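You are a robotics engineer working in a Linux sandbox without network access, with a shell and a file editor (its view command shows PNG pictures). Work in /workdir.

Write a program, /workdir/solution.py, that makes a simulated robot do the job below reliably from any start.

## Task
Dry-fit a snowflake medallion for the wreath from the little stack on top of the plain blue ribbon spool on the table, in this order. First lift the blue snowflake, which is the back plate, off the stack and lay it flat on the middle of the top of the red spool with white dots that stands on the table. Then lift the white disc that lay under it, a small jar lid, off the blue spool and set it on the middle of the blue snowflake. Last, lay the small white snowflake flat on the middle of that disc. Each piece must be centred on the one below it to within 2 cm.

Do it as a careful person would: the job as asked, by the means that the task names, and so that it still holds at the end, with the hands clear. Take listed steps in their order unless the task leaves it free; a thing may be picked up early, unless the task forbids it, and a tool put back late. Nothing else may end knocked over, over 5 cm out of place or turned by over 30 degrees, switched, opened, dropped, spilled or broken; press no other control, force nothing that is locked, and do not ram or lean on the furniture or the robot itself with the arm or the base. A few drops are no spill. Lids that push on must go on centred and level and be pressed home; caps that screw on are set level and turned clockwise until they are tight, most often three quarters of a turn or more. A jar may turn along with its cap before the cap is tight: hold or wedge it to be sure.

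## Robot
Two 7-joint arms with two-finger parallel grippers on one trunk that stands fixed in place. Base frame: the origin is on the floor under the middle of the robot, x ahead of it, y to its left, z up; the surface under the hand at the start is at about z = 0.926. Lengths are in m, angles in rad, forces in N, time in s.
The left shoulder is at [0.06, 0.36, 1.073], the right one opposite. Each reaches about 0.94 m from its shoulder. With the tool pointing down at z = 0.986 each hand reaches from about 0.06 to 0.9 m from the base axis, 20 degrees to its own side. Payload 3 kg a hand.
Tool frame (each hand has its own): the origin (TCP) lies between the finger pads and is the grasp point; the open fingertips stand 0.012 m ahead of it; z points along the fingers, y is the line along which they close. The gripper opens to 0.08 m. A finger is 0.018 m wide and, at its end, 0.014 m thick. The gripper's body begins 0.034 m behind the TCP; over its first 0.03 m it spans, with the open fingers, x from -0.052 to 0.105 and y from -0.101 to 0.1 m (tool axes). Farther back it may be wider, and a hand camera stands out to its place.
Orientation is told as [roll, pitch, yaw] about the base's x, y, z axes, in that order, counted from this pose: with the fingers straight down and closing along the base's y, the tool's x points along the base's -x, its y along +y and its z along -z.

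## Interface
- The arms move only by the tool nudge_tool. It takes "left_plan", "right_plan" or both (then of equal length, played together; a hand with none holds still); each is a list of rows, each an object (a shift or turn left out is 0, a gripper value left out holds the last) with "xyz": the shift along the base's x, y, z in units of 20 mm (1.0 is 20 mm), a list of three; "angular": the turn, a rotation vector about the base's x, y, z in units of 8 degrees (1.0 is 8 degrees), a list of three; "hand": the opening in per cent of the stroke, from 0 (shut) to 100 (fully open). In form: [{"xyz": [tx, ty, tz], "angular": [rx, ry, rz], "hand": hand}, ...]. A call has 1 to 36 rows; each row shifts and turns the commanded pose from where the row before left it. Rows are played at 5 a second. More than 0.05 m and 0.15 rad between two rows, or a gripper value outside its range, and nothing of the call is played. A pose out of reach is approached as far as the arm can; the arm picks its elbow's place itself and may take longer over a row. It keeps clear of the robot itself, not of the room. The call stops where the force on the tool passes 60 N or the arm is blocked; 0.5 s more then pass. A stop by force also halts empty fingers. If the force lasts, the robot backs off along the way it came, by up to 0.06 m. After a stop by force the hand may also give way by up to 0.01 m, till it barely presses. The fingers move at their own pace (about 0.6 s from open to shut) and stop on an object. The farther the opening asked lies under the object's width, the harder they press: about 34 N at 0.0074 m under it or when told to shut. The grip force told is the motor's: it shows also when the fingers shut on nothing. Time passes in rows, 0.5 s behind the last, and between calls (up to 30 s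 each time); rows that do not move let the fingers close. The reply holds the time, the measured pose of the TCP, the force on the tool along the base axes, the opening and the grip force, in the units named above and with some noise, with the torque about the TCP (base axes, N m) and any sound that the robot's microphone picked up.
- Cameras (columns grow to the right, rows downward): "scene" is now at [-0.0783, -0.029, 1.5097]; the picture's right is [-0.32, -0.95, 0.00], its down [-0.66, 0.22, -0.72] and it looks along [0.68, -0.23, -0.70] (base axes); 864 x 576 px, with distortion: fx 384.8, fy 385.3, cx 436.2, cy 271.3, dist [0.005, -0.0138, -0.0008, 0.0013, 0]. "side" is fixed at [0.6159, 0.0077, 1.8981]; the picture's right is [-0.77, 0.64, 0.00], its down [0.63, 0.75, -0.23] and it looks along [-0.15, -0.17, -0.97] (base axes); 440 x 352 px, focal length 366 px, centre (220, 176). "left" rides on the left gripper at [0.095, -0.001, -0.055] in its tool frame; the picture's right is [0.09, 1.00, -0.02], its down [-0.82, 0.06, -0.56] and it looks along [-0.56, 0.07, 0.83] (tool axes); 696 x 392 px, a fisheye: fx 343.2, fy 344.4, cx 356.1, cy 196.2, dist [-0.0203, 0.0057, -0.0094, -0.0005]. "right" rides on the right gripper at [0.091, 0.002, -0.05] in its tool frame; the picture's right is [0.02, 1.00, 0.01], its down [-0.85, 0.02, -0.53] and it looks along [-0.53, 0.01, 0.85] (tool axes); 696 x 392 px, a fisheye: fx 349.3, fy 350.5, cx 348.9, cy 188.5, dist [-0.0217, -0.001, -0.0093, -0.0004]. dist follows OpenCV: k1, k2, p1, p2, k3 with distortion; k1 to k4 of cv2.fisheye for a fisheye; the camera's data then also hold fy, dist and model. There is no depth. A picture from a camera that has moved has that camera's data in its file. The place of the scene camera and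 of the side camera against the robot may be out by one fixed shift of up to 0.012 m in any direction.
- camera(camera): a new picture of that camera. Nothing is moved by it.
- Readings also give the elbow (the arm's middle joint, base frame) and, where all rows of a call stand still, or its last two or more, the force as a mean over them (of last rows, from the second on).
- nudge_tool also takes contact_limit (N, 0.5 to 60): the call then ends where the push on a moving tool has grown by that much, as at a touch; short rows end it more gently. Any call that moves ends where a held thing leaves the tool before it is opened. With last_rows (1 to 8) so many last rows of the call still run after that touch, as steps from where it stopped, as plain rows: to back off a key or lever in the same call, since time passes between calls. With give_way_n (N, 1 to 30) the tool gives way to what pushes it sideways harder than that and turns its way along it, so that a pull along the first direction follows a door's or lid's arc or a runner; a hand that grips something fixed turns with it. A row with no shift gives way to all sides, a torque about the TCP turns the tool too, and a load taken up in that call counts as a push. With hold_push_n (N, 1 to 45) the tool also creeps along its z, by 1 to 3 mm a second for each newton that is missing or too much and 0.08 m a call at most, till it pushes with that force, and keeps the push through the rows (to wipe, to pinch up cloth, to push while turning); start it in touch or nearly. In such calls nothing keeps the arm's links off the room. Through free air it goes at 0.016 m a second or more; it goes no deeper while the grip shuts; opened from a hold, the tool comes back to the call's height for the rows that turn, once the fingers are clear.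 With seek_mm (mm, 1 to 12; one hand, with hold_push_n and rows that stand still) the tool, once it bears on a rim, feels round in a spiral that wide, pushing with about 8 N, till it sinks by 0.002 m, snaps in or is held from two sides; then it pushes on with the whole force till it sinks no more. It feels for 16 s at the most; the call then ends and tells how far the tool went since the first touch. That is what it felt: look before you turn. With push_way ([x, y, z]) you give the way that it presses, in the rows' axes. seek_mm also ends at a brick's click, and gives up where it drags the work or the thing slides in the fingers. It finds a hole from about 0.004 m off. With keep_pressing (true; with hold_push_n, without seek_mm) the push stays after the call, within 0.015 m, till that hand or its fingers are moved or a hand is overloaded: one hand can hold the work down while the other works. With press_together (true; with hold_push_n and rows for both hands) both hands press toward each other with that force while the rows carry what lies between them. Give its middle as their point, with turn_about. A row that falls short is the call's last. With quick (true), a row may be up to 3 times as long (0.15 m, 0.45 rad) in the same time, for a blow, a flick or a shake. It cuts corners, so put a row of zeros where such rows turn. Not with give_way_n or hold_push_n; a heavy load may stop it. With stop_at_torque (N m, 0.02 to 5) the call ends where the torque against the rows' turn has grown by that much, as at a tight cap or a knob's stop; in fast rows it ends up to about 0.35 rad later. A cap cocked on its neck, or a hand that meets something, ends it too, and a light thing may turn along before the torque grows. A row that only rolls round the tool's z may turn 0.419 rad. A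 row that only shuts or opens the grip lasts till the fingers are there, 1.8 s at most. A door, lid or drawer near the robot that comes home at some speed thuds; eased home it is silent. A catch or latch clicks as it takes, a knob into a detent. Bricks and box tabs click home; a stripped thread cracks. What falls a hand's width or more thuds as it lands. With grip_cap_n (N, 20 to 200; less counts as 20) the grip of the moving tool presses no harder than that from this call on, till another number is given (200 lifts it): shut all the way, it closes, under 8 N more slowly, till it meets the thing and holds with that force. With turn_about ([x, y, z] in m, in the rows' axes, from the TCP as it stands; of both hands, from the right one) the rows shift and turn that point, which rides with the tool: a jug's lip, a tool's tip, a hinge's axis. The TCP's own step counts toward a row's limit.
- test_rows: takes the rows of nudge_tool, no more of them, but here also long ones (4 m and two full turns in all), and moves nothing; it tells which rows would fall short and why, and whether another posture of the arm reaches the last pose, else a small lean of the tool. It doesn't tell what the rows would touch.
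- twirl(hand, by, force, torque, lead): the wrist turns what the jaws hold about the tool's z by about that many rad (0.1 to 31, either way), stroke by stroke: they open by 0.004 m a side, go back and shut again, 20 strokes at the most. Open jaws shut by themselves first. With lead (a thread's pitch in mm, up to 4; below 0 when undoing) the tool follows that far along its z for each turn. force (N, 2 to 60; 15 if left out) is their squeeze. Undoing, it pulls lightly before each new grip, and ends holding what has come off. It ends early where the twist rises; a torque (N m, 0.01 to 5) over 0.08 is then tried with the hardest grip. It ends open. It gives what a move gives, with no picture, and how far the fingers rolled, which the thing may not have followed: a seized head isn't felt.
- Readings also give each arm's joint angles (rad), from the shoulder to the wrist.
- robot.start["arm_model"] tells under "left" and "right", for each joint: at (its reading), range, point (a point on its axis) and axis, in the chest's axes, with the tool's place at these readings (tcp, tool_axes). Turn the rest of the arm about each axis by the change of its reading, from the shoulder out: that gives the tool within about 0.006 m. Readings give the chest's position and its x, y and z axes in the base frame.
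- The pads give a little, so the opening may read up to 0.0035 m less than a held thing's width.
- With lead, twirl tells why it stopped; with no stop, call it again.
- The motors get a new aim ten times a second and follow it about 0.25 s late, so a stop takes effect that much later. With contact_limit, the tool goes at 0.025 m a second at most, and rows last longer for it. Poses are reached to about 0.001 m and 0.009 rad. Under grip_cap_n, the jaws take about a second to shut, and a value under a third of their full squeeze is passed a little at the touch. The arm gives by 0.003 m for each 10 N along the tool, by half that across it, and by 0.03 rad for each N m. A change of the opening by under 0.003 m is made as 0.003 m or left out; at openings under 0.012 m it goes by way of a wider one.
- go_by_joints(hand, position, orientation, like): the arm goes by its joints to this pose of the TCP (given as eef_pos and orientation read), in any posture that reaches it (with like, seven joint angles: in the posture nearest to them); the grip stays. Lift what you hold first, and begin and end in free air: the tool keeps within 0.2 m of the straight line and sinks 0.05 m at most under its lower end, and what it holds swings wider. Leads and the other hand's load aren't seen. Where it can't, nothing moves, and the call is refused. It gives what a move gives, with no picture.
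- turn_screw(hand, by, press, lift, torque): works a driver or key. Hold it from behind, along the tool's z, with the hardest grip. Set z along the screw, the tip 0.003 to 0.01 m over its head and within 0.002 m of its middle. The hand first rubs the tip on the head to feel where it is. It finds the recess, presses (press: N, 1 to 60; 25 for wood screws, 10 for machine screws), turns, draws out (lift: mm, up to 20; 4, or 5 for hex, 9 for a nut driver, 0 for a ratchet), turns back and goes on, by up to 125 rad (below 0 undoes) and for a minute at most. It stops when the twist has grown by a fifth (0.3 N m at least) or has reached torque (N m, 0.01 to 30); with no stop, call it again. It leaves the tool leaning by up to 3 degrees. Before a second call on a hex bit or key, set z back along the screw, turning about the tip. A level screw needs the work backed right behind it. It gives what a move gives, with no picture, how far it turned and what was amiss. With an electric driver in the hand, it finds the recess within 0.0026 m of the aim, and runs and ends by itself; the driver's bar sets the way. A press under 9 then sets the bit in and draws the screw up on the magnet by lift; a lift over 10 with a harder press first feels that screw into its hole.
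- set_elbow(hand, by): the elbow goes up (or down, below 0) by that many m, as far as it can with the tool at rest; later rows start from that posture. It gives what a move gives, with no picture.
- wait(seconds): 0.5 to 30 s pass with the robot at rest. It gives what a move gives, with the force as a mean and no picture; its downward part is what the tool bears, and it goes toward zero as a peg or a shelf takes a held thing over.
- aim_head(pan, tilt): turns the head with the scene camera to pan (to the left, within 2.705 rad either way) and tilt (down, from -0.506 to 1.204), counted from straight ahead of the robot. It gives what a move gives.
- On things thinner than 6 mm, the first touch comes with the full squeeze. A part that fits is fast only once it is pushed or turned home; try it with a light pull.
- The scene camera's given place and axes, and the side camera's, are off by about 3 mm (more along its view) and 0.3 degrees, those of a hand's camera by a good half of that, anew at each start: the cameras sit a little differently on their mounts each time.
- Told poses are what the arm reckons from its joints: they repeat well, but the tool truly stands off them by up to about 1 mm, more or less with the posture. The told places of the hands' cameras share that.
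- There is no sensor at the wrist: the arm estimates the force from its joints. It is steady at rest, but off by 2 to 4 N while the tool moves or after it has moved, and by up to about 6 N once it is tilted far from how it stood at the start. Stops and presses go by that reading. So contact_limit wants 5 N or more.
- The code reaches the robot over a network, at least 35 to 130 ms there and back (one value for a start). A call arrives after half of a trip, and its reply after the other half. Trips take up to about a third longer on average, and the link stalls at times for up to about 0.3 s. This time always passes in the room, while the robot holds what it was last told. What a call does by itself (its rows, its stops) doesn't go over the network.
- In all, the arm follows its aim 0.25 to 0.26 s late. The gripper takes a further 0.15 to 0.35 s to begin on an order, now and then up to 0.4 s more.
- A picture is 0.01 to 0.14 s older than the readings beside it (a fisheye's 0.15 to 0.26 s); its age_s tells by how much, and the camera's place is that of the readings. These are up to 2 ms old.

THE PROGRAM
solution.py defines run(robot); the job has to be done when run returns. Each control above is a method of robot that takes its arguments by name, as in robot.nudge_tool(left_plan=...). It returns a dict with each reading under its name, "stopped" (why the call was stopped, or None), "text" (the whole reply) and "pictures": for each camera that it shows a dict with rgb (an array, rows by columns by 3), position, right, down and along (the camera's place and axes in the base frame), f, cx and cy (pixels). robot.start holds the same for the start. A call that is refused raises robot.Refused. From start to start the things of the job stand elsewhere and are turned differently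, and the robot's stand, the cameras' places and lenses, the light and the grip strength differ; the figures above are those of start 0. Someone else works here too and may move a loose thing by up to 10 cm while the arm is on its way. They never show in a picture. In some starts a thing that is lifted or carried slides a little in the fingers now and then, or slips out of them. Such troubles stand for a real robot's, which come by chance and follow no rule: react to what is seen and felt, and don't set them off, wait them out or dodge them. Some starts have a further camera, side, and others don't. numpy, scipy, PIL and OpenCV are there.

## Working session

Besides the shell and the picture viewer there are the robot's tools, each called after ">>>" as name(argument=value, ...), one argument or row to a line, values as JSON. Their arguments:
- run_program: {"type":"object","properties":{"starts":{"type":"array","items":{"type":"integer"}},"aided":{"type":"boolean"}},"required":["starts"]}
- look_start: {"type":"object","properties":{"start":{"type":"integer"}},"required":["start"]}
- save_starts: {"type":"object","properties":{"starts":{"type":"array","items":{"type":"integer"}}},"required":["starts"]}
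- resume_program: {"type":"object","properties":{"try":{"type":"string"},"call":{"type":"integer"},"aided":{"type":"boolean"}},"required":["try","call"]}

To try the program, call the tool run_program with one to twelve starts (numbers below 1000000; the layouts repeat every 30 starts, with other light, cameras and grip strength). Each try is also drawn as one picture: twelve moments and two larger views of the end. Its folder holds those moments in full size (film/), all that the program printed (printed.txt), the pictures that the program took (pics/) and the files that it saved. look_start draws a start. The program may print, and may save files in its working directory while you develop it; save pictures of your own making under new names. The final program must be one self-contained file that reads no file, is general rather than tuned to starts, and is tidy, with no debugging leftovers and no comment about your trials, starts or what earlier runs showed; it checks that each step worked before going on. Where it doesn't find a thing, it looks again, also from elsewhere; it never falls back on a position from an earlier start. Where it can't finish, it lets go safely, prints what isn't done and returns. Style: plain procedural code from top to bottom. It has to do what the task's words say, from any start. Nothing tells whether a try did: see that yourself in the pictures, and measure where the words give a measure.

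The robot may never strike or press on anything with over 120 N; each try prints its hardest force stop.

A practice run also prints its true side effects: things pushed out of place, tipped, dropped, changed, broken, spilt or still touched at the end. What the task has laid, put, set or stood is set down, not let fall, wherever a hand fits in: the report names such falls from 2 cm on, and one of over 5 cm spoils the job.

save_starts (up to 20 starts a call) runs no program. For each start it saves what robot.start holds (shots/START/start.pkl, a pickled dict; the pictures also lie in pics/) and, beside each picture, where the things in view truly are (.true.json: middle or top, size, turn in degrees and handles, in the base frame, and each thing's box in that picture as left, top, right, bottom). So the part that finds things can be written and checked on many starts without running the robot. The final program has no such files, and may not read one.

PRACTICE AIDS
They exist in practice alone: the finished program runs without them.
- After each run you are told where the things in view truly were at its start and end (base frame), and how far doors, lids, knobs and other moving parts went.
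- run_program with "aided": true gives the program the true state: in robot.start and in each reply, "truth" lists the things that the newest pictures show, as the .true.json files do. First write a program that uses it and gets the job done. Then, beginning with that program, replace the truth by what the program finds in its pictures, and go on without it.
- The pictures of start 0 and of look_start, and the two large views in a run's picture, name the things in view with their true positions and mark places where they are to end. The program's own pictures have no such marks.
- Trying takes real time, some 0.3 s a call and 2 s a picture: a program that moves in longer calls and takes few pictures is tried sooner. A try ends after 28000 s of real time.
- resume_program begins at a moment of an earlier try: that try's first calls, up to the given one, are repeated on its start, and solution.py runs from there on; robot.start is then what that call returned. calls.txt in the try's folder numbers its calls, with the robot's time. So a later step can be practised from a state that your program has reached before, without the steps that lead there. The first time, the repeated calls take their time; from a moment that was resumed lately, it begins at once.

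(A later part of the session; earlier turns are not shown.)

```bash
cd /workdir && cut -c1-200 runs/015_start28/log.txt
```

```text
19.0 survey table 0.9032 [('red spool', [0.682, -0.256, 0.973], 0.53), ('blue spool', [0.655, 0.009, 0.973], 0.8)]
33.4 CAL right [-0.4, -2.2, -0.2]
48.8 CAL left [0.4, 3.7, 0.2]
54.3 detect#1 red spool left aim [0.682, -0.256, 0.973] ([0.6757, -0.2563, 0.968], 'r', 0.0509, 'sc', 0.6, 2, 'slope', [0.0, 0.0]) ERR [-1.3, -0.3, -1.0] -1.1 tilt 0
58.9 detect#2 blue spool left aim [0.655, 0.009, 0.973] ([0.6513, 0.0082, 0.9688], 'r', 0.0509, 'sc', 0.67, 2, 'slope', [0.0, 0.0]) ERR [-0.7, 0.2, -0.2] -1.1 tilt 0
58.9 detect#3 blue snowflake left aim [0.651, 0.008, 0.969] ([0.6511, 0.0082, 0.9847], 'r', 0.0346, 'sc', 0.68, 2, 'slope', [0.0, 0.0]) ERR [-0.9, 0.2, -1.3] -0.4 tilt 0
58.9 PLAN blue snowflake right [0.651, 0.008, 0.99, 0.452, 0.0] gap/work/strain [0.219, -0.012, 0.0]
   shift#4 flake  [4.6, 1.0, 0.0]
   lower False z [0.6503, 0.0082, 0.9905, 0.452, -0.002] z-expected mm 1.0 F [-0.9, 0.8, 0.1] gap [0.219]
   grip 0.056 21.3 z 0.9903
   shift#5 spool held [1.4, 0.3, 0.0]
   lower True z [0.6758, -0.2573, 0.9819, 0.454, -0.004] z-expected mm 0.9 F [0.0, 1.1, -1.8] gap [0.099]
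108.3 detect#6 blue snowflake right aim [0.676, -0.256, 0.972] None
114.0 detect#7 blue snowflake right aim [0.676, -0.256, 0.972] None
120.7 detect#8 blue snowflake right aim [0.676, -0.256, 0.972] ([0.6757, -0.2553, 0.9748], 'r', 0.035, 'sc', 0.47, 2, 'slope', [0.0, 0.0]) ERR [-0.3, 0.7, 0.8] -0.0 tilt 0
120.7 detect#9 red spool right aim [0.676, -0.256, 0.968] ([0.6773, -0.2556, 0.9712], 'r', 0.0523, 'sc', 0.4, 2, 'slope', [0.0, 0.0]) ERR [0.3, 0.4, 2.2] 0.3 tilt 0
   elbow off 0.082 [0.63, 0.01, 1.1, 2.36, 0.0] [-0.1, 0.55, 0.89, 1.45, -0.43, 1.34, -1.55]
127.4 detect#10 lid right aim [0.651, 0.008, 0.985] ([0.6512, 0.0092, 0.9838], 'r', 0.025, 'sc', 0.65, 2, 'slope', [0.0, 0.0]) ERR [-0.8, 1.2, 1.8] 0.5 tilt 0
127.4 PLAN lid right [0.651, 0.009, 0.986, 0.524, 0.0] gap/work/strain [0.212, -0.012, 0.0]
   shift#11 lid  [inf, inf, inf]
  !! pick the lid is no longer where it was measured
142.8 detect#12 lid right aim [0.651, 0.009, 0.984] ([0.6514, 0.0078, 0.9826], 'r', 0.0251, 'sc', 0.83, 2, 'slope', [0.0, 0.0]) ERR [-0.6, -0.2, 0.6] 0.6 tilt 0
142.8 PLAN lid right [0.651, 0.008, 0.985, 0.524, 0.0] gap/work/strain [0.212, -0.012, 0.0]
   shift#13 lid  [2.3, 1.5, 0.0]
   lower False z [0.6505, 0.0074, 0.9845, 0.523, -0.003] z-expected mm -0.3 F [-0.6, -1.5, -1.9] gap [0.212]
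   grip 0.0482 21.7 z 0.9845
   shift#14 spool held [-0.3, -0.3, 0.0]
   lower True z [0.6751, -0.2564, 0.9888, 0.524, -0.005] z-expected mm -2.3 F [1.0, -0.5, -0.8] gap [0.107]
178.3 detect#15 lid right aim [0.676, -0.255, 0.988] ([0.6761, -0.2551, 0.9905], 'r', 0.0246, 'sc', 0.6, 2, 'slope', [0.0, 0.0]) ERR [-0.9, -0.1, 4.5] 0.1 tilt 0
178.3 detect#16 red spool right aim [0.677, -0.256, 0.971] ([0.6764, -0.2559, 0.9763], 'r', 0.0516, 'sc', 0.41, 2, 'slope', [0.0, 0.0]) ERR [-0.6, 0.1, 7.3] -0.4 tilt 0
   hints white snowflake [[0.432, 0.059, 0.904], [0.812, -0.382, 0.904], [0.551, -0.075, 0.904]]
188.0 detect#17 white snowflake right aim [0.432, 0.059, 0.904] ([0.4301, 0.0577, 0.9009], 'r', 0.0358, 'sc', 0.87, 2, 'slope', [0.0, 0.0]) ERR [0.1, 0.7, -0.1] 0.8 tilt 0
188.0 PLAN white snowflake right [0.43, 0.058, 0.906, 1.24, 0.0] gap/work/strain [0.366, -0.021, 0.027]
   shift#18 flake  [1.6, 2.1, 0.0]
   lower True z [0.4306, 0.0579, 0.9096, 1.239, 0.003] z-expected mm 1.0 F [0.5, 0.9, -2.6] gap [0.365]
   lower True z [0.43, 0.057, 0.9095, 1.241, 0.002] z-expected mm 0.9 F [1.5, 0.4, -1.5] gap [0.365]
   grip 0.0554 20.6 z 0.9095
   shift#19 spool held [-0.3, -1.4, 0.0]
   lower True z [0.6761, -0.2556, 0.9982, 1.239, 0.0] z-expected mm -8.8 F [0.6, 1.6, -1.6] gap [0.104]
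232.1 detect#20 white snowflake right aim [0.676, -0.255, 0.997] None
237.1 detect#21 white snowflake right aim [0.676, -0.255, 0.997] None
244.6 detect#22 white snowflake right aim [0.676, -0.255, 0.997] None
249.5 detect#23 white snowflake right aim [0.676, -0.365, 0.903] None
257.8 detect#24 white snowflake right aim [0.676, -0.145, 0.903] None
264.1 detect#25 white snowflake right aim [0.566, -0.255, 0.903] ([0.6759, -0.2555, 0.991], 'r', 0.0359, 'sc', 0.35, 2, 'slope', [0.0, 0.0]) ERR [0.9, -0.5, 1.0] 0.9 tilt 0
271.2 detect#26 white snowflake right aim [0.676, -0.255, 0.991] None
276.8 detect#27 white snowflake right aim [0.786, -0.255, 0.903] None
303.5 survey table 0.9018 [('red spool', [0.68, -0.256, 0.972], 0.48), ('blue spool', [0.652, 0.009, 0.972], 0.82), ('blue snowflake', [0.676, -0.255, 0.975], 0.47), ('lid', [0.676, -0.255, 0.991], 0.
   hints white snowflake [[0.812, -0.383, 0.903], [0.758, -0.379, 0.903], [0.533, -0.286, 0.903]]
   elbow off 0.108 [0.8, -0.32, 1.0, 1.77, 0.4] [-0.46, 0.94, 1.01, 1.23, -1.15, 1.49, -1.23]
   elbow off 0.159 [0.76, -0.36, 1.01, 1.77, 0.0] [-0.82, 0.94, 1.24, 1.42, -0.89, 1.39, -1.34]
318.5 detect#29 white snowflake right aim [0.812, -0.383, 0.903] None
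   elbow off 0.165 [0.73, -0.33, 1.0, 2.17, 0.4] [-0.86, 0.76, 1.24, 1.77, -1.2, 1.24, -1.42]
   elbow off 0.186 [0.71, -0.36, 1.01, 1.77, 0.0] [-1.01, 0.85, 1.33, 1.69, -0.86, 1.31, -1.27]
323.7 detect#30 white snowflake right aim [0.758, -0.379, 0.903] None
   elbow off 0.152 [0.52, -0.23, 1.0, 1.96, 0.4] [-1.33, 0.51, 1.82, 2.35, -0.96, 1.23, -0.92]
   elbow off 0.254 [0.51, -0.28, 1.01, 1.96, 0.0] [-1.57, 0.85, 1.87, 2.4, -0.86, 1.23, -1.14]
331.7 detect#31 white snowflake right aim [0.533, -0.286, 0.903] None
  !! locate the white snowflake is nowhere to be seen
   elbow off 0.131 [0.66, -0.2, 1.1, 1.97, 0.4] [-0.72, 0.56, 1.35, 1.74, -0.94, 1.47, -1.14]
   elbow off 0.176 [0.65, -0.25, 1.11, 1.97, 0.0] [-1.04, 0.7, 1.56, 1.76, -0.71, 1.42, -1.33]
339.7 detect#32 white snowflake right aim [0.676, -0.255, 0.997] ([0.6748, -0.2549, 0.9918], 'r', 0.0357, 'sc', 0.34, 2, 'slope', [0.0, 0.0]) ERR [-0.2, 0.1, 1.8] 0.7 tilt 0
339.7 detect#33 red spool right aim [0.68, -0.256, 0.972] ([0.6767, -0.2557, 0.9721], 'r', 0.0523, 'sc', 0.4, 2, 'slope', [0.0, 0.0]) ERR [-0.3, 0.3, 3.1] 0.3 tilt 0
   elbow off 0.174 [0.45, -0.53, 1.32, 0.0, 0.0] [-2.25, 0.67, 2.33, 1.76, -0.49, 1.84, 0.06]
real 415 cpu 60
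```

```bash
cd /workdir && ls && wc -l p1_vision.py p2_motion.py p3_job.py dbg.py
```

```text
all.txt
base_exp.py
build.sh
cal.py
core.py
dbg.py
ed.py
geo.py
kin.py
mont.py
off.py
p1_vision.py
p2_motion.py
p3_job.py
pics
runs
shots
show.py
solution.py
start0
summ.py
t1.py
t2.py
t3.py
t4.py
t5.py
tr.py
v1.py
  348 p1_vision.py
  227 p2_motion.py
  532 p3_job.py
   63 dbg.py
 1170 total
```

```bash
cd /workdir && cat p1_vision.py
```

```text
"""Stack the blue snowflake, the jar lid and the white snowflake on the red dotted spool.

Both hand cameras first sweep over the table. That gives a height map of what stands in the
way and the places of the spools. Each piece is then measured from close by, gripped, set
down by touch and measured again where it lies.

A hand pose is [x, y, z, yaw, lean]: the TCP, the turn about the vertical, and the lean about
the line along which the fingers close (above zero it lifts the hand's camera).
"""
import itertools

import cv2
import numpy as np
from scipy import fft, ndimage, optimize
from scipy.spatial.transform import Rotation

SIDE = {"left": 1, "right": -1}
UP = np.array([0.0, 0.0, 1.0])
AREA_LOW, AREA_HIGH = np.array([0.2, -0.7]), np.array([1.0, 0.7])
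CELL = 0.01

STROKE, TIP, GRIP_FORCE = 0.08, 0.012, 35
UPPER_ARM, FOREARM, FOREARM_CRANK, WRIST_OFFSET, HAND_LENGTH = 0.3266, 0.3928, 0.2116, 0.088, 0.207
# Balls that cover the hand and its load (tool x, y, z, radius) and the arm (back from the wrist, inward, radius).
HAND_BALLS = np.array(
    [(0, y, z, r) for y in (-0.047, 0.047) for z, r in ((0.001, 0.012), (-0.02, 0.017))]
    + [(0, y, z, r) for y in (-0.08, -0.04, 0, 0.04, 0.08) for z, r in ((-0.056, 0.027), (-0.092, 0.034))]
    + [(-0.036, 0, -0.062, 0.019), (0.093, 0, -0.069, 0.022), (0.06, 0, -0.087, 0.018),
       (0, 0, -0.14, 0.07), (0, 0, -0.18, 0.055), (0, 0, -0.22, 0.06)])
LOAD_BALLS = np.array([(x, y, 0.008, 0.016) for x in (-0.022, 0, 0.022) for y in (-0.02, 0.02)])
ARM_BALLS = np.array([(0, 0, 0.06), (0, 0.07, 0.055), (0.07, 0.09, 0.045), (0.14, 0.065, 0.05),
                      (0.21, 0.015, 0.062), (0.29, 0, 0.062), (0.37, 0, 0.065)])
# Points of the hand's underside in tool axes: fingers, body, the spur opposite the camera, and the wrist.
UNDERSIDE = np.array(
    [(x, y * side, z) for x in (-0.009, 0.009) for y in (0.03, 0.04, 0.054) for side in (-1, 1) for z in (TIP, -0.01)]
    + [(x, y, -0.025) for x in (-0.011, 0.011) for y in (-0.066, 0.066)]
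    + [(x * side, y, z) for x, z in ((0.017, -0.034), (0.02, -0.04), (0.021, -0.055), (0.024, -0.07))
       for side in (-1, 1) for y in np.linspace(-0.102, 0.102, 15)]
    + [(x, y, -0.045) for x in np.linspace(-0.02, -0.052, 9) for y in (-0.016, 0, 0.016)]
    + [(-0.054, y, z) for y in (-0.016, 0.016) for z in (-0.06, -0.075, -0.09)]
    + [(r * np.cos(a), r * np.sin(a), z) for r, z in ((0.056, -0.1), (0.063, -0.115), (0.07, -0.13))
       for a in np.arange(16) * np.pi / 8])

SHAPE = {"red spool": "spool", "blue spool": "spool",
         "blue snowflake": "flake", "lid": "lid", "white snowflake": "flake"}
SPOOLS = ["red spool", "blue spool"]
PIECES = ["blue snowflake", "lid", "white snowflake"]
RADII = {"spool": (0.044, 0.058), "lid": (0.0205, 0.0275), "flake": (0.030, 0.039)}
THICKNESS = {"lid": 0.51, "flake": 0.12}  # as a share of the radius
STACK_HEIGHT = 0.025
GOOD_FIT = {"spool": 0.5, "lid": 0.55, "flake": 0.33}
FAINT_FIT = 0.3
CENTRED, BARELY_CENTRED = 0.010, 0.016
NEAR, FAR = 0.18, 0.32  # viewing distances for measuring and for searching
LEANS = np.arange(-6, 7) * 0.1


class Stuck(Exception):
    """A step can't be carried out as planned."""


def unit(v):
    return v / np.linalg.norm(v, axis=-1, keepdims=True)


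def grid(*values):
    return np.array(list(itertools.product(*values)), float)


def apart(a, b):
    """Level distance between points."""
    return np.linalg.norm(np.asarray(a)[..., :2] - np.asarray(b)[..., :2], axis=-1)


def wrap(angle, period=2 * np.pi):
    return (angle + period / 2) % period - period / 2


# ---------------------------------------------------------------- pictures

def lens(view, x, y, z):
    """Pixels of points given in the axes of a hand's fisheye camera."""
    k = view["dist"]
    r = np.hypot(x, y) + 1e-12
    t = np.minimum(np.arctan2(r, z), 1.3)
    t2 = t * t
    scale = t * (1 + t2 * (k[0] + t2 * (k[1] + t2 * (k[2] + t2 * k[3])))) / r
    return np.stack([view["f"] * x * scale + view["cx"], view["fy"] * y * scale + view["cy"]], -1)


def project(view, points):
    p = np.asarray(points, float) - view["position"]
    return lens(view, p @ view["right"], p @ view["down"], p @ view["along"])


def free_pixels(view, tcp, axes, opening):
    """Mask of the pixels that show neither a finger nor the rim of the lens."""
    rows, cols = view["rgb"].shape[:2]
    mask = np.zeros((rows, cols), np.uint8)
    cv2.circle(mask, (int(view["cx"]), int(view["cy"])), int(0.47 * cols), 1, -1)
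    mask[:2], mask[-2:] = 0, 0
    for sign in (-1, 1):
        finger = np.vstack([grid((-0.011, 0.011), (-0.002, 0.016), (0.014,)),
                            grid((-0.013, 0.013), (-0.002, 0.030), (-0.02, -0.036))])
        finger[:, 1] = sign * (finger[:, 1] + opening / 2)
        corners = project(view, tcp + finger @ axes).astype(np.int32)
        cv2.fillConvexPoly(mask, cv2.convexHull(corners), 0)
    return mask


def sample(view, points):
    """Colours at a 2-D array of points, and which of them the picture shows."""
    pixels = project(view, points).astype(np.float32)
    rgb = cv2.remap(view["rgb"].astype(np.float32), pixels, None, cv2.INTER_LINEAR,
                    borderMode=cv2.BORDER_REPLICATE)
    return rgb, cv2.remap(view["free"], pixels, None, cv2.INTER_NEAREST) > 0


def level_grid(low, high, z, step):
    x, y = np.meshgrid(np.arange(low[0], high[0], step), np.arange(low[1], high[1], step), indexing="ij")
    return np.stack([x, y, np.full_like(x, z)], -1)


# ---------------------------------------------------------------- heights by stereo

def stereo_points(a, b):
    """Points in space from two pictures taken side by side."""
    focal, rows, cols = 260.0, 640, 600
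    base = b["position"] - a["position"]
    ex = unit(base)
    ez = unit(ex * ex[2] - UP)
    v, u = np.mgrid[:rows, :cols]
    rays = (u[..., None] - 0.58 * cols) * ex + (v[..., None] - rows / 2) * np.cross(ez, ex) + focal * ez
    images, seen = [], []
    for view in (a, b):
        rgb, ok = sample(view, view["position"] + rays)
        rgb = cv2.GaussianBlur(16 * np.sqrt(rgb), (0, 0), 0.8)
        images.append((rgb * ok[..., None]).astype(np.uint8))
        seen.append(ndimage.minimum_filter(ok, 11))
    matcher = cv2.StereoSGBM_create(16, 112, 7, P1=600, P2=3000, disp12MaxDiff=1, preFilterCap=31,
                                    uniquenessRatio=15, speckleWindowSize=60, speckleRange=1)
    shift = matcher.compute(*images) / 16.0
    across = np.abs(cv2.Sobel(images[0], cv2.CV_32F, 1, 0)).max(-1) / 8
    along = np.abs(cv2.Sobel(images[0], cv2.CV_32F, 0, 1)).max(-1) / 8
    detailed = (across > 2.0) & (cv2.blur(across, (5, 5)) > 0.4 * cv2.blur(along, (5, 5)))
    partner = np.clip(u - shift, 0, cols - 1).astype(int)
    good = (shift > 16) & seen[0] & seen[1][v, partner] & detailed
    return a["position"] + rays[good] * (np.linalg.norm(base) / shift[good])[:, None]


def table_level(clouds):
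    """The height at which most of the points over the work area lie."""
    points = np.vstack(clouds)
    z = points[((points[:, :2] > AREA_LOW + 0.15) & (points[:, :2] < AREA_HIGH - 0.15)).all(1), 2]
    counts, edges = np.histogram(z, np.arange(0.6, 1.2, 0.002))
    peak = edges[np.argmax(ndimage.uniform_filter1d(counts, 5))]
    return float(np.median(z[np.abs(z - peak) < 0.012]))


def height_map(clouds, table, spools):
    """Height over the table of all but the spools, as far as several stereo pairs agree on it."""
    shape = (*np.round((AREA_HIGH - AREA_LOW) / CELL).astype(int), 34)
    span = [*zip(AREA_LOW, AREA_HIGH), (table, table + shape[2] * CELL)]
    filled, votes = np.zeros(shape, bool), np.zeros(shape, int)
    for cloud in clouds:
        keep = cloud[:, 2] > table + 0.03
        for spool in spools:
            keep &= apart(cloud, spool["at"]) > spool["radius"] + 0.025
        hit = np.histogramdd(cloud[keep], shape, span)[0] >= 3
        filled |= hit
        votes += ndimage.maximum_filter(hit, 3)
    filled &= votes >= 2
    labels, count = ndimage.label(ndimage.maximum_filter(filled, (3, 3, 5)))
    sizes = ndimage.sum(filled, labels, np.arange(count + 1))
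    support = ndimage.maximum(votes * filled, labels, np.arange(count + 1))
    filled &= ((sizes >= 6) & (support >= 3) | (sizes >= 40))[labels]
    heights = ndimage.grey_closing((filled * (np.arange(shape[2]) + 1) * CELL).max(-1), 5)
    # Plain sloping sides give no stereo points, so whatever is tall gets a wide foot.
    labels, count = ndimage.label(heights > 0.095, np.ones((3, 3)))
    cells = np.stack(np.indices(heights.shape), -1)
    for middle in ndimage.center_of_mass(heights, labels, np.arange(count) + 1):
        heights = np.maximum(heights, 0.11 - 1.3 * CELL * apart(cells, middle))
    return heights


# ---------------------------------------------------------------- finding things by their outlines

def outline(shape):
    """Points and normals, as complex numbers, of the top edge of a thing of radius one."""
    if shape != "flake":
        ring = np.exp(2j * np.pi * np.arange(180) / 180)
        return ring, ring
    twig = np.exp(1j * np.radians(50))
    edges = [(0.15 + 0.075j, 0.51 + 0.075j, 1j), (0.72 + 0.075j, 1 + 0.075j, 1j), (1, 1 + 0.07j, 1),
             (0.55 + twig * (0.08 + 0.06j), 0.55 + twig * (0.32 + 0.06j), 1j * twig),
             (0.55 + twig * (0.18 - 0.06j), 0.55 + twig * (0.32 - 0.06j), 1j * twig),
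             (0.55 + twig * (0.32 - 0.05j), 0.55 + twig * (0.32 + 0.05j), twig)]
    half = np.array([(a + (b - a) * t / abs(b - a), normal)
                     for a, b, normal in edges for t in np.arange(0.015, abs(b - a), 0.03)])
    arm = np.vstack([half, half.conj()])
    whole = np.vstack([arm * np.exp(1j * np.pi / 3 * k) for k in range(6)])
    return whole[:, 0], whole[:, 1]


def behind_spools(eye, points, spools):
    """Which of the points a spool hides from the eye."""
    hidden = np.zeros(np.broadcast(eye[..., 0], points[..., 0]).shape, bool)
    for spool in spools:
        rise = spool["at"][2] - points[..., 2]
        way = (eye - points)[..., :2] * (rise / (eye - points)[..., 2])[..., None]
        to_axis = spool["at"][:2] - points[..., :2]
        t = np.clip((to_axis * way).sum(-1) / ((way * way).sum(-1) + 1e-12), 0, 1)
        hidden |= (rise > 0.02) & (apart(to_axis, way * t[..., None]) < spool["radius"] + 0.001)
    return hidden


def edge_field(view, points, spools):
    """Edges of the picture laid on a level grid, and where the picture shows the grid.

    An edge is a complex number with twice the angle of its normal, so that it counts the same
    from dark to light and from light to dark. Its size nears one where it stands out of the grain.
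    """
    rgb, seen = sample(view, points)
    seen &= ~behind_spools(view["position"], points, spools)
    if not seen.any():
        return np.zeros(seen.shape, np.complex64), seen
    step = points[1, 0, 0] - points[0, 0, 0]
    pixel = (view["position"][2] - points[0, 0, 2]) / view["f"]
    light = cv2.GaussianBlur(np.sqrt(rgb + 10), (0, 0), max(0.6, 0.8 * pixel / step))
    slope = (cv2.Scharr(light, cv2.CV_32F, 0, 1) + 1j * cv2.Scharr(light, cv2.CV_32F, 1, 0)) / 32
    power = (slope.real ** 2 + slope.imag ** 2).sum(-1)
    grain = 8 * np.percentile(power[seen], 30) + (0.05 * step / pixel) ** 2
    return ((slope ** 2).sum(-1) / (power + grain) * seen).astype(np.complex64), seen


def search(views, shape, low, high, levels, radii, step, spools=(), count=1):
    """The places between the corners low and high at which the outline fits best, count a level."""
    border = max(radii) + 2 * step
    low, high = np.asarray(low)[:2] - border, np.asarray(high)[:2] + border
    places = level_grid(low, high, 0, step)[..., :2]
    size = places.shape[:2]
    padded = [fft.next_fast_len(n) for n in size]
    spectra = []
    for z in levels:
        fields, seen = zip(*(edge_field(view, level_grid(low, high, z, step), spools) for view in views))
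        shown = np.maximum(sum(seen), min(len(views), 1.5)).astype(np.float32)
        spectra.append(fft.fft2(sum(fields) / shown, padded))
    spectra = np.array(spectra)
    points, normals = outline(shape)
    forms = grid(radii, np.radians(np.arange(0, 60, 4)) if shape == "flake" else [0])
    best, form = np.full((len(levels), *size), -1.0, np.float32), np.zeros((len(levels), *size), int)
    for index, (radius, yaw) in enumerate(forms):
        cells = points * np.exp(1j * yaw) * radius / step
        pattern = np.zeros(padded, np.complex64)
        np.add.at(pattern, (np.rint(cells.real).astype(int), np.rint(cells.imag).astype(int)),
                  (normals * np.exp(1j * yaw)) ** 2 / len(points))
        score = fft.ifft2(spectra * fft.fft2(pattern).conj()).real[:, :size[0], :size[1]]
        form[score > best] = index
        best = np.maximum(best, score)
    best[:, ((places < low + border) | (places > high - border)).any(-1)] = -1
    found = []
    for z, scores, indices in zip(levels, best, form):
        for _ in range(count):
            cell = np.unravel_index(np.argmax(scores), size)
            radius, yaw = forms[indices[cell]]
            found.append({"shape": shape, "at": np.array([*places[cell], z]), "radius": radius, "yaw": yaw,
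                          "slope": np.zeros(2), "score": float(scores[cell])})
            scores[apart(places, places[cell]) < radius] = -1
    return sorted(found, key=lambda thing: -thing["score"])


def on_top(thing, points):
    """Points in space for points of a thing's top face, given as in outline."""
    flat = points * thing["radius"] * np.exp(1j * thing["yaw"])
    tip = Rotation.from_rotvec([thing["slope"][1], -thing["slope"][0], 0]).as_matrix()
    return thing["at"] + np.stack([flat.real, flat.imag], -1) @ tip[:, :2].T


def refine(views, thing, spools, free):
    """Fit an outline closely. free names what may change: x, y, z, radius, yaw (w), slopes (a, b).

    The result tells how many of the pictures show the outline, and its score in the worst of them.
    """
    step, reach = 0.0007, thing["radius"] + 0.02
    plane = level_grid(thing["at"] - reach, thing["at"] + reach, thing["at"][2], step)
    fields = [(view["position"], *edge_field(view, plane, spools)) for view in views]
    points, normals = outline(thing["shape"])
    scales = dict(x=0.001, y=0.001, z=0.002, r=0.0007, w=0.03, a=0.1, b=0.1)
    names = [name for name in free if name != "w" or thing["shape"] == "flake"]

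    def changed(values):
        d = dict.fromkeys(scales, 0.0) | {name: value * scales[name] for name, value in zip(names, values)}
        return thing | {"at": thing["at"] + [d["x"], d["y"], d["z"]], "radius": thing["radius"] + d["r"],
                        "yaw": thing["yaw"] + d["w"], "slope": thing["slope"] + [d["a"], d["b"]]}

    def agreement(trial):
        edge = on_top(trial, points)
        expected = (normals * np.exp(1j * trial["yaw"])).conj() ** 2
        for eye, field, seen in fields:
            laid = eye + (edge - eye) * ((plane[0, 0, 2] - eye[2]) / (edge[:, 2] - eye[2]))[:, None]
            cells = ((laid - plane[0, 0])[:, :2] / step).T
            yield ((ndimage.map_coordinates(field, cells, order=1) * expected).real.mean(),
                   ndimage.map_coordinates(seen, cells, order=0).mean())

    values = np.zeros(len(names))
    for _ in range(2):
        simplex = np.vstack([values, values + np.eye(len(names))])
        values = optimize.minimize(lambda v: -sum(fit for fit, _ in agreement(changed(v))), values,
                                   method="Nelder-Mead",
                                   options={"initial_simplex": simplex, "xatol": 0.05, "fatol": 1e-3}).x
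    fitted = changed(values)
    scores = [fit / shown for fit, shown in agreement(fitted) if shown > 0.4]
    return fitted | {"score": min(scores, default=0.0), "shown_by": len(scores)}


def colours(view, points, spools=()):
    """The colours of those points that the picture shows."""
    rgb, seen = sample(view, points[None])
    return rgb[0][seen[0] & ~behind_spools(view["position"], points, spools)] + 4


def looks_like(views, thing, name, spools):
    """Whether the colours inside an outline are those of the named thing."""
    votes = []
    for view in views:
        if thing["shape"] == "spool":
            rim = on_top(thing, 0.95 * outline("spool")[0][::3])
            rim = rim[(unit(view["position"] - rim) * unit(rim - thing["at"])).sum(-1) > 0.12]
            points = np.vstack([rim - UP * thing["radius"] * depth for depth in (0.5, 0.7, 0.9, 1.1)])
        else:
            rays = np.exp(1j * np.pi / 3 * np.arange(0, 6, 1 if thing["shape"] == "flake" else 0.25))
            points = on_top(thing, np.outer(rays, np.linspace(0.1, 0.8, 8)).ravel())
        rgb = colours(view, points, () if thing["shape"] == "spool" else spools) if len(points) else []
        if len(rgb) < 20:
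            continue
        red, green, blue = np.log(rgb / view["white"]).T
        pale = (np.abs(blue - red) < 0.28) & (np.abs(green - red) < 0.28) & (green > -1.2)
        votes.append({"red spool": (red - green > 0.6) & (red - blue > 0.6),
                      "blue spool": (blue - red > 0.4) & (blue - green > 0.25),
                      "blue snowflake": (blue - red > 0.28) & (green - red > 0.12),
                      "lid": pale & (np.abs(green - np.median(green)) < 0.3),
                      "white snowflake": pale}[name].mean())
    if thing["shape"] == "spool":
        return max(votes, default=0) > 0.3
    # Glare can turn the blue snowflake white in one picture.
    if name == "white snowflake" and looks_like(views, thing, "blue snowflake", spools):
        return False
    return max(votes, default=0) > 0.5
```

```bash
cd /workdir && cat p2_motion.py
```

```text
# ---------------------------------------------------------------- reach and clearance

def tool_axes(poses):
    """The tool's x, y and z axes as rows."""
    c, s, cl, sl = np.cos(poses[..., 3]), np.sin(poses[..., 3]), np.cos(poses[..., 4]), np.sin(poses[..., 4])
    return np.stack([np.stack([-c * cl, -s * cl, sl], -1), np.stack([-s, c, 0 * c], -1),
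                     np.stack([-c * sl, -s * sl, -cl], -1)], -2)


def bearing(job, hand, points):
    """The direction in which points lie from a shoulder."""
    way = points[..., :2] - job["shoulder"][hand][:2]
    return np.arctan2(way[..., 1], way[..., 0])


def posture(job, hand, poses):
    """Wrist, forearm direction and inner side of the arm with its elbow up, and its strain.

    The strain is zero in an easy posture and over one in a posture that is out of bounds.
    """
    shoulder, axes = job["shoulder"][hand], tool_axes(poses)
    fingers = axes[:, 2]
    knuckle = poses[:, :3] - HAND_LENGTH * fingers
    forearm = knuckle - shoulder
    for _ in range(3):
        outward = unit(forearm - fingers * (forearm * fingers).sum(-1, keepdims=True))
        wrist = knuckle - WRIST_OFFSET * outward
        span = np.linalg.norm(wrist - shoulder, axis=-1, keepdims=True)
        line = (wrist - shoulder) / span
        above = unit(UP - line * line[:, 2:])
        foot = np.clip((span ** 2 + UPPER_ARM ** 2 - FOREARM ** 2) / (2 * span), -UPPER_ARM, UPPER_ARM)
        dip = np.arctan2(np.sqrt(UPPER_ARM ** 2 - foot ** 2), span - foot) + FOREARM_CRANK
        forearm = line * np.cos(dip) - above * np.sin(dip)
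    rough = poses[:, 3] - bearing(job, hand, poses)
    twist = np.arctan2(-(outward * axes[:, 1]).sum(-1), -(outward * axes[:, 0]).sum(-1))
    twist = SIDE[hand] * (rough + wrap(twist - rough))
    bend = np.arccos((forearm * fingers).sum(-1))
    low, high = job["twist range"][hand]
    strain = np.max([(span[:, 0] - 0.66) / 0.042, (0.28 - span[:, 0]) / 0.055, (0.7 - bend) / 0.4,
                     (bend - 2.4) / 0.4, (twist - high + 0.55) / 0.4, (low + 0.55 - twist) / 0.4, 0 * bend], 0)
    return wrist, forearm, SIDE[hand] * np.cross(line, above), strain


def room(job, points):
    """Distance from points to the nearest thing on the height map."""
    cells = (points - [*AREA_LOW, job["table"]]) / CELL - 0.5
    return ndimage.map_coordinates(job["room"], np.moveaxis(cells, -1, 0), order=1, mode="nearest")


def clearance(job, hand, poses):
    """For each pose: the gap to the height map, the gap to the table and the stacks, and the strain."""
    wrist, forearm, inner, strain = posture(job, hand, poses)
    balls = np.vstack([HAND_BALLS, LOAD_BALLS]) if job["held"] else HAND_BALLS
    centres = np.concatenate([poses[:, None, :3] + balls[:, :3] @ tool_axes(poses),
                              wrist[:, None] - ARM_BALLS[:, :1] * forearm[:, None]
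                              + ARM_BALLS[:, 1:2] * inner[:, None]], 1)
    radii = np.concatenate([balls[:, 3], ARM_BALLS[:, 2]])
    work = centres[..., 2] - job["table"] - 0.01
    for spool in spools_of(job):
        beside = np.maximum(apart(centres, spool["at"]) - spool["radius"], 0)
        over = np.maximum(centres[..., 2] - spool["at"][2] - STACK_HEIGHT, 0)
        work = np.minimum(work, np.hypot(beside, over))
    return (room(job, centres) - radii).min(1), (work - radii).min(1), strain


def discomfort(gap, strain):
    """What a pose costs for being near an obstacle or near the arm's bounds."""
    cost = 4 * np.clip(1 - gap / 0.06, 0, None) ** 2 + 0.5 * strain ** 2
    return np.where((gap < 0.003) | (strain > 1), np.inf, cost)


def lowest(job, hand, poses, margin):
    """The TCP height at which each pose, let down, meets the table or a spool widened by margin."""
    camera = job["mount"][hand][0] + np.vstack([grid((-0.012, 0.0), (-0.014, 0, 0.014), (0.002,)),
                                                grid((0.016,), (-0.014, 0, 0.014), (-0.007,))])
    points = np.vstack([UNDERSIDE, camera]) @ tool_axes(poses)
    ground = np.full(points.shape[:2], job["floor"])
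    for spool in spools_of(job):
        ground[apart(points + poses[:, None, :3], spool["at"]) < spool["radius"] + margin] = spool["at"][2]
    return (ground - points[..., 2]).max(1)


def spools_of(job):
    return [job["things"][name] for name in SPOOLS if name in job["things"]]


# ---------------------------------------------------------------- moving

def pose_of(job, hand):
    at = np.array(job["now"][hand + "_eef_pos"])
    _, lean, yaw = job["now"][hand + "_orientation"]
    rough = bearing(job, hand, at) + SIDE[hand] * job["now"][hand + "_joint angles"][6]
    return np.array([*at, rough + wrap(yaw - rough), lean])


def at_height(poses, z):
    poses = np.array(poses, float)
    poses[..., 2] = z
    return poses


def steps(start, goal, pace):
    """How many rows it takes from one pose to another."""
    change = goal - start
    return int(np.ceil(max(np.linalg.norm(change[:3]) / pace, np.linalg.norm(change[3:]) / 0.12, 1e-6)))


def between(waypoints, pace):
    """Poses along the waypoints, pace apart at most, without the first."""
    return np.vstack([np.linspace(a, b, steps(a, b, pace) + 1)[1:] for a, b in zip(waypoints, waypoints[1:])])


def follow(job, paths, **options):
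    """Play the hands' lists of poses and let the arms settle. Tells whether they got to the end."""
    rows = {}
    for hand, poses in paths.items():
        now = job["now"][hand + "_orientation"]
        rolls = np.linspace(now[0], 0, len(poses) + 1)[1:]
        turns = Rotation.from_euler("xyz", np.vstack([now, np.c_[rolls, poses[:, 4], poses[:, 3]]]))
        shifts = np.diff(np.vstack([job["now"][hand + "_eef_pos"], poses[:, :3]]), axis=0) / 0.02
        turns = (turns[1:] * turns[:-1].inv()).as_rotvec(degrees=True) / 8
        rows[hand] = [{"xyz": s.tolist(), "angular": t.tolist()} for s, t in zip(shifts, turns)] + [{}, {}]
    for first in range(0, len(rows[hand]), 36):
        plans = {hand + "_plan": plan[first:first + 36] for hand, plan in rows.items()}
        try:
            job["now"] = job["robot"].nudge_tool(**plans, **options)
        except job["robot"].Refused as refusal:
            raise Stuck("a move was refused: %s" % refusal)
        if job["now"]["stopped"]:
            return False
    return True


def route(job, hand, start, goal):
    """The shortest of many ways to the goal that keeps clear and in reach."""
    ways = [[start, goal]]
    floor = max(start[2], goal[2])
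    for z, pull_start, pull_goal in grid(np.arange(floor, max(floor, job["table"] + 0.4) + 0.01, 0.04),
                                         (0, 0.06, 0.15), (0, 0.06, 0.15)):
        raised = at_height([start, goal], z)
        raised[:, :2] += unit(job["shoulder"][hand][:2] - raised[:, :2]) * [[pull_start], [pull_goal]]
        ways.append([start, *raised, goal])
    random = np.random.default_rng(0)
    for _ in range(400):
        detour = np.linspace(start, goal, 4)[1:3] + random.normal(size=(2, 5)) * [0.09, 0.09, 0.07, 0.5, 0.15]
        ways.append([start, *detour, goal])
    ends = clearance(job, hand, np.array([start, goal]))
    wanted_gap, wanted_work = min(0.04, ends[0].min() - 0.003), min(0.012, ends[1].min() - 0.002)
    strain_limit = max(1.05, ends[2].max() + 0.02)
    best, best_gap = None, min(0.003, wanted_gap)
    for way in sorted(ways, key=lambda way: len(between(way, 0.01)) + 12 * (len(way) > 2)):
        gap, work, strain = clearance(job, hand, between(way, 0.01))
        if work.min() >= wanted_work and strain.max() <= strain_limit and gap.min() > best_gap:
            best, best_gap = way, gap.min()
            if best_gap >= wanted_gap:
                break
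    if best is None:
        raise Stuck("no clear way for the %s hand" % hand)
    return best


def check_load(job, hand):
    """Raise if the piece in the hand is gone; it is then looked for under the hand."""
    name = job["held"]
    if name and (job["now"][hand + "_opening"] < 0.0005 or "left the tool" in (job["now"]["stopped"] or "")):
        job["held"] = None
        job["things"][name]["at"] = np.array([*pose_of(job, hand)[:2], job["table"]])
        raise Stuck("the %s slipped out of the fingers" % name)


def travel(job, hand, goal):
    """Go to a pose in free air, after the other hand has made room."""
    if job["hand"] not in (None, hand):
        park(job)
    job["hand"] = hand
    for _ in range(3):
        way = route(job, hand, pose_of(job, hand), goal)
        arrived = follow(job, {hand: between(way, 0.02 if job["held"] else 0.03)})
        check_load(job, hand)
        if not arrived:
            raise Stuck("the %s hand was stopped on its way: %s" % (hand, job["now"]["stopped"]))
        miss = np.abs(pose_of(job, hand) - goal)
        if miss[:3].max() < 0.005 and miss[3:].max() < 0.04:
            return
    raise Stuck("the %s hand falls short of its goal" % hand)


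def parking(job, hand):
    return np.array([0.45, SIDE[hand] * 0.53, job["high"], 0.0, 0.0])


def park(job):
    if job["hand"]:
        travel(job, job["hand"], parking(job, job["hand"]))
        job["hand"] = None


def slide(job, hand, goal, pace=0.01):
    """Go in a straight line."""
    return follow(job, {hand: between([pose_of(job, hand), goal], pace)})


def lower(job, hand, goal, early):
    """Go down to the goal or to a touch, and tell whether there was one.

    A stop above the height early is tried again with more force, as the force reading wanders.
    """
    for limit in (6, 8, 10):
        start = pose_of(job, hand)
        slow = at_height(goal, np.clip(early + 0.004, goal[2], max(start[2], goal[2])))
        poses = np.vstack([between([start, at_height(goal, start[2]), slow], 0.005), between([slow, goal], 0.0015)])
        touched = not follow(job, {hand: poses}, contact_limit=limit)
        check_load(job, hand)
        z = pose_of(job, hand)[2]
        if not touched or z < early or (limit > 6 and z > start[2] - 0.001):
            break
    return touched


def set_opening(job, hand, width, then=None):
    """Move the fingers, slowly if they close: fast ones can ride up on a thin edge. Tells whether they went on."""
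    widths = [*np.arange(job["now"][hand + "_opening"] - 0.0032, width, -0.0032), width]
    rows = [{"hand": float(min(100 * w / STROKE, 100))} for w in widths + [width if then is None else then] * 3]
    job["now"] = job["robot"].nudge_tool(**{hand + "_plan": rows}, grip_cap_n=GRIP_FORCE)
    return not job["now"]["stopped"]
```

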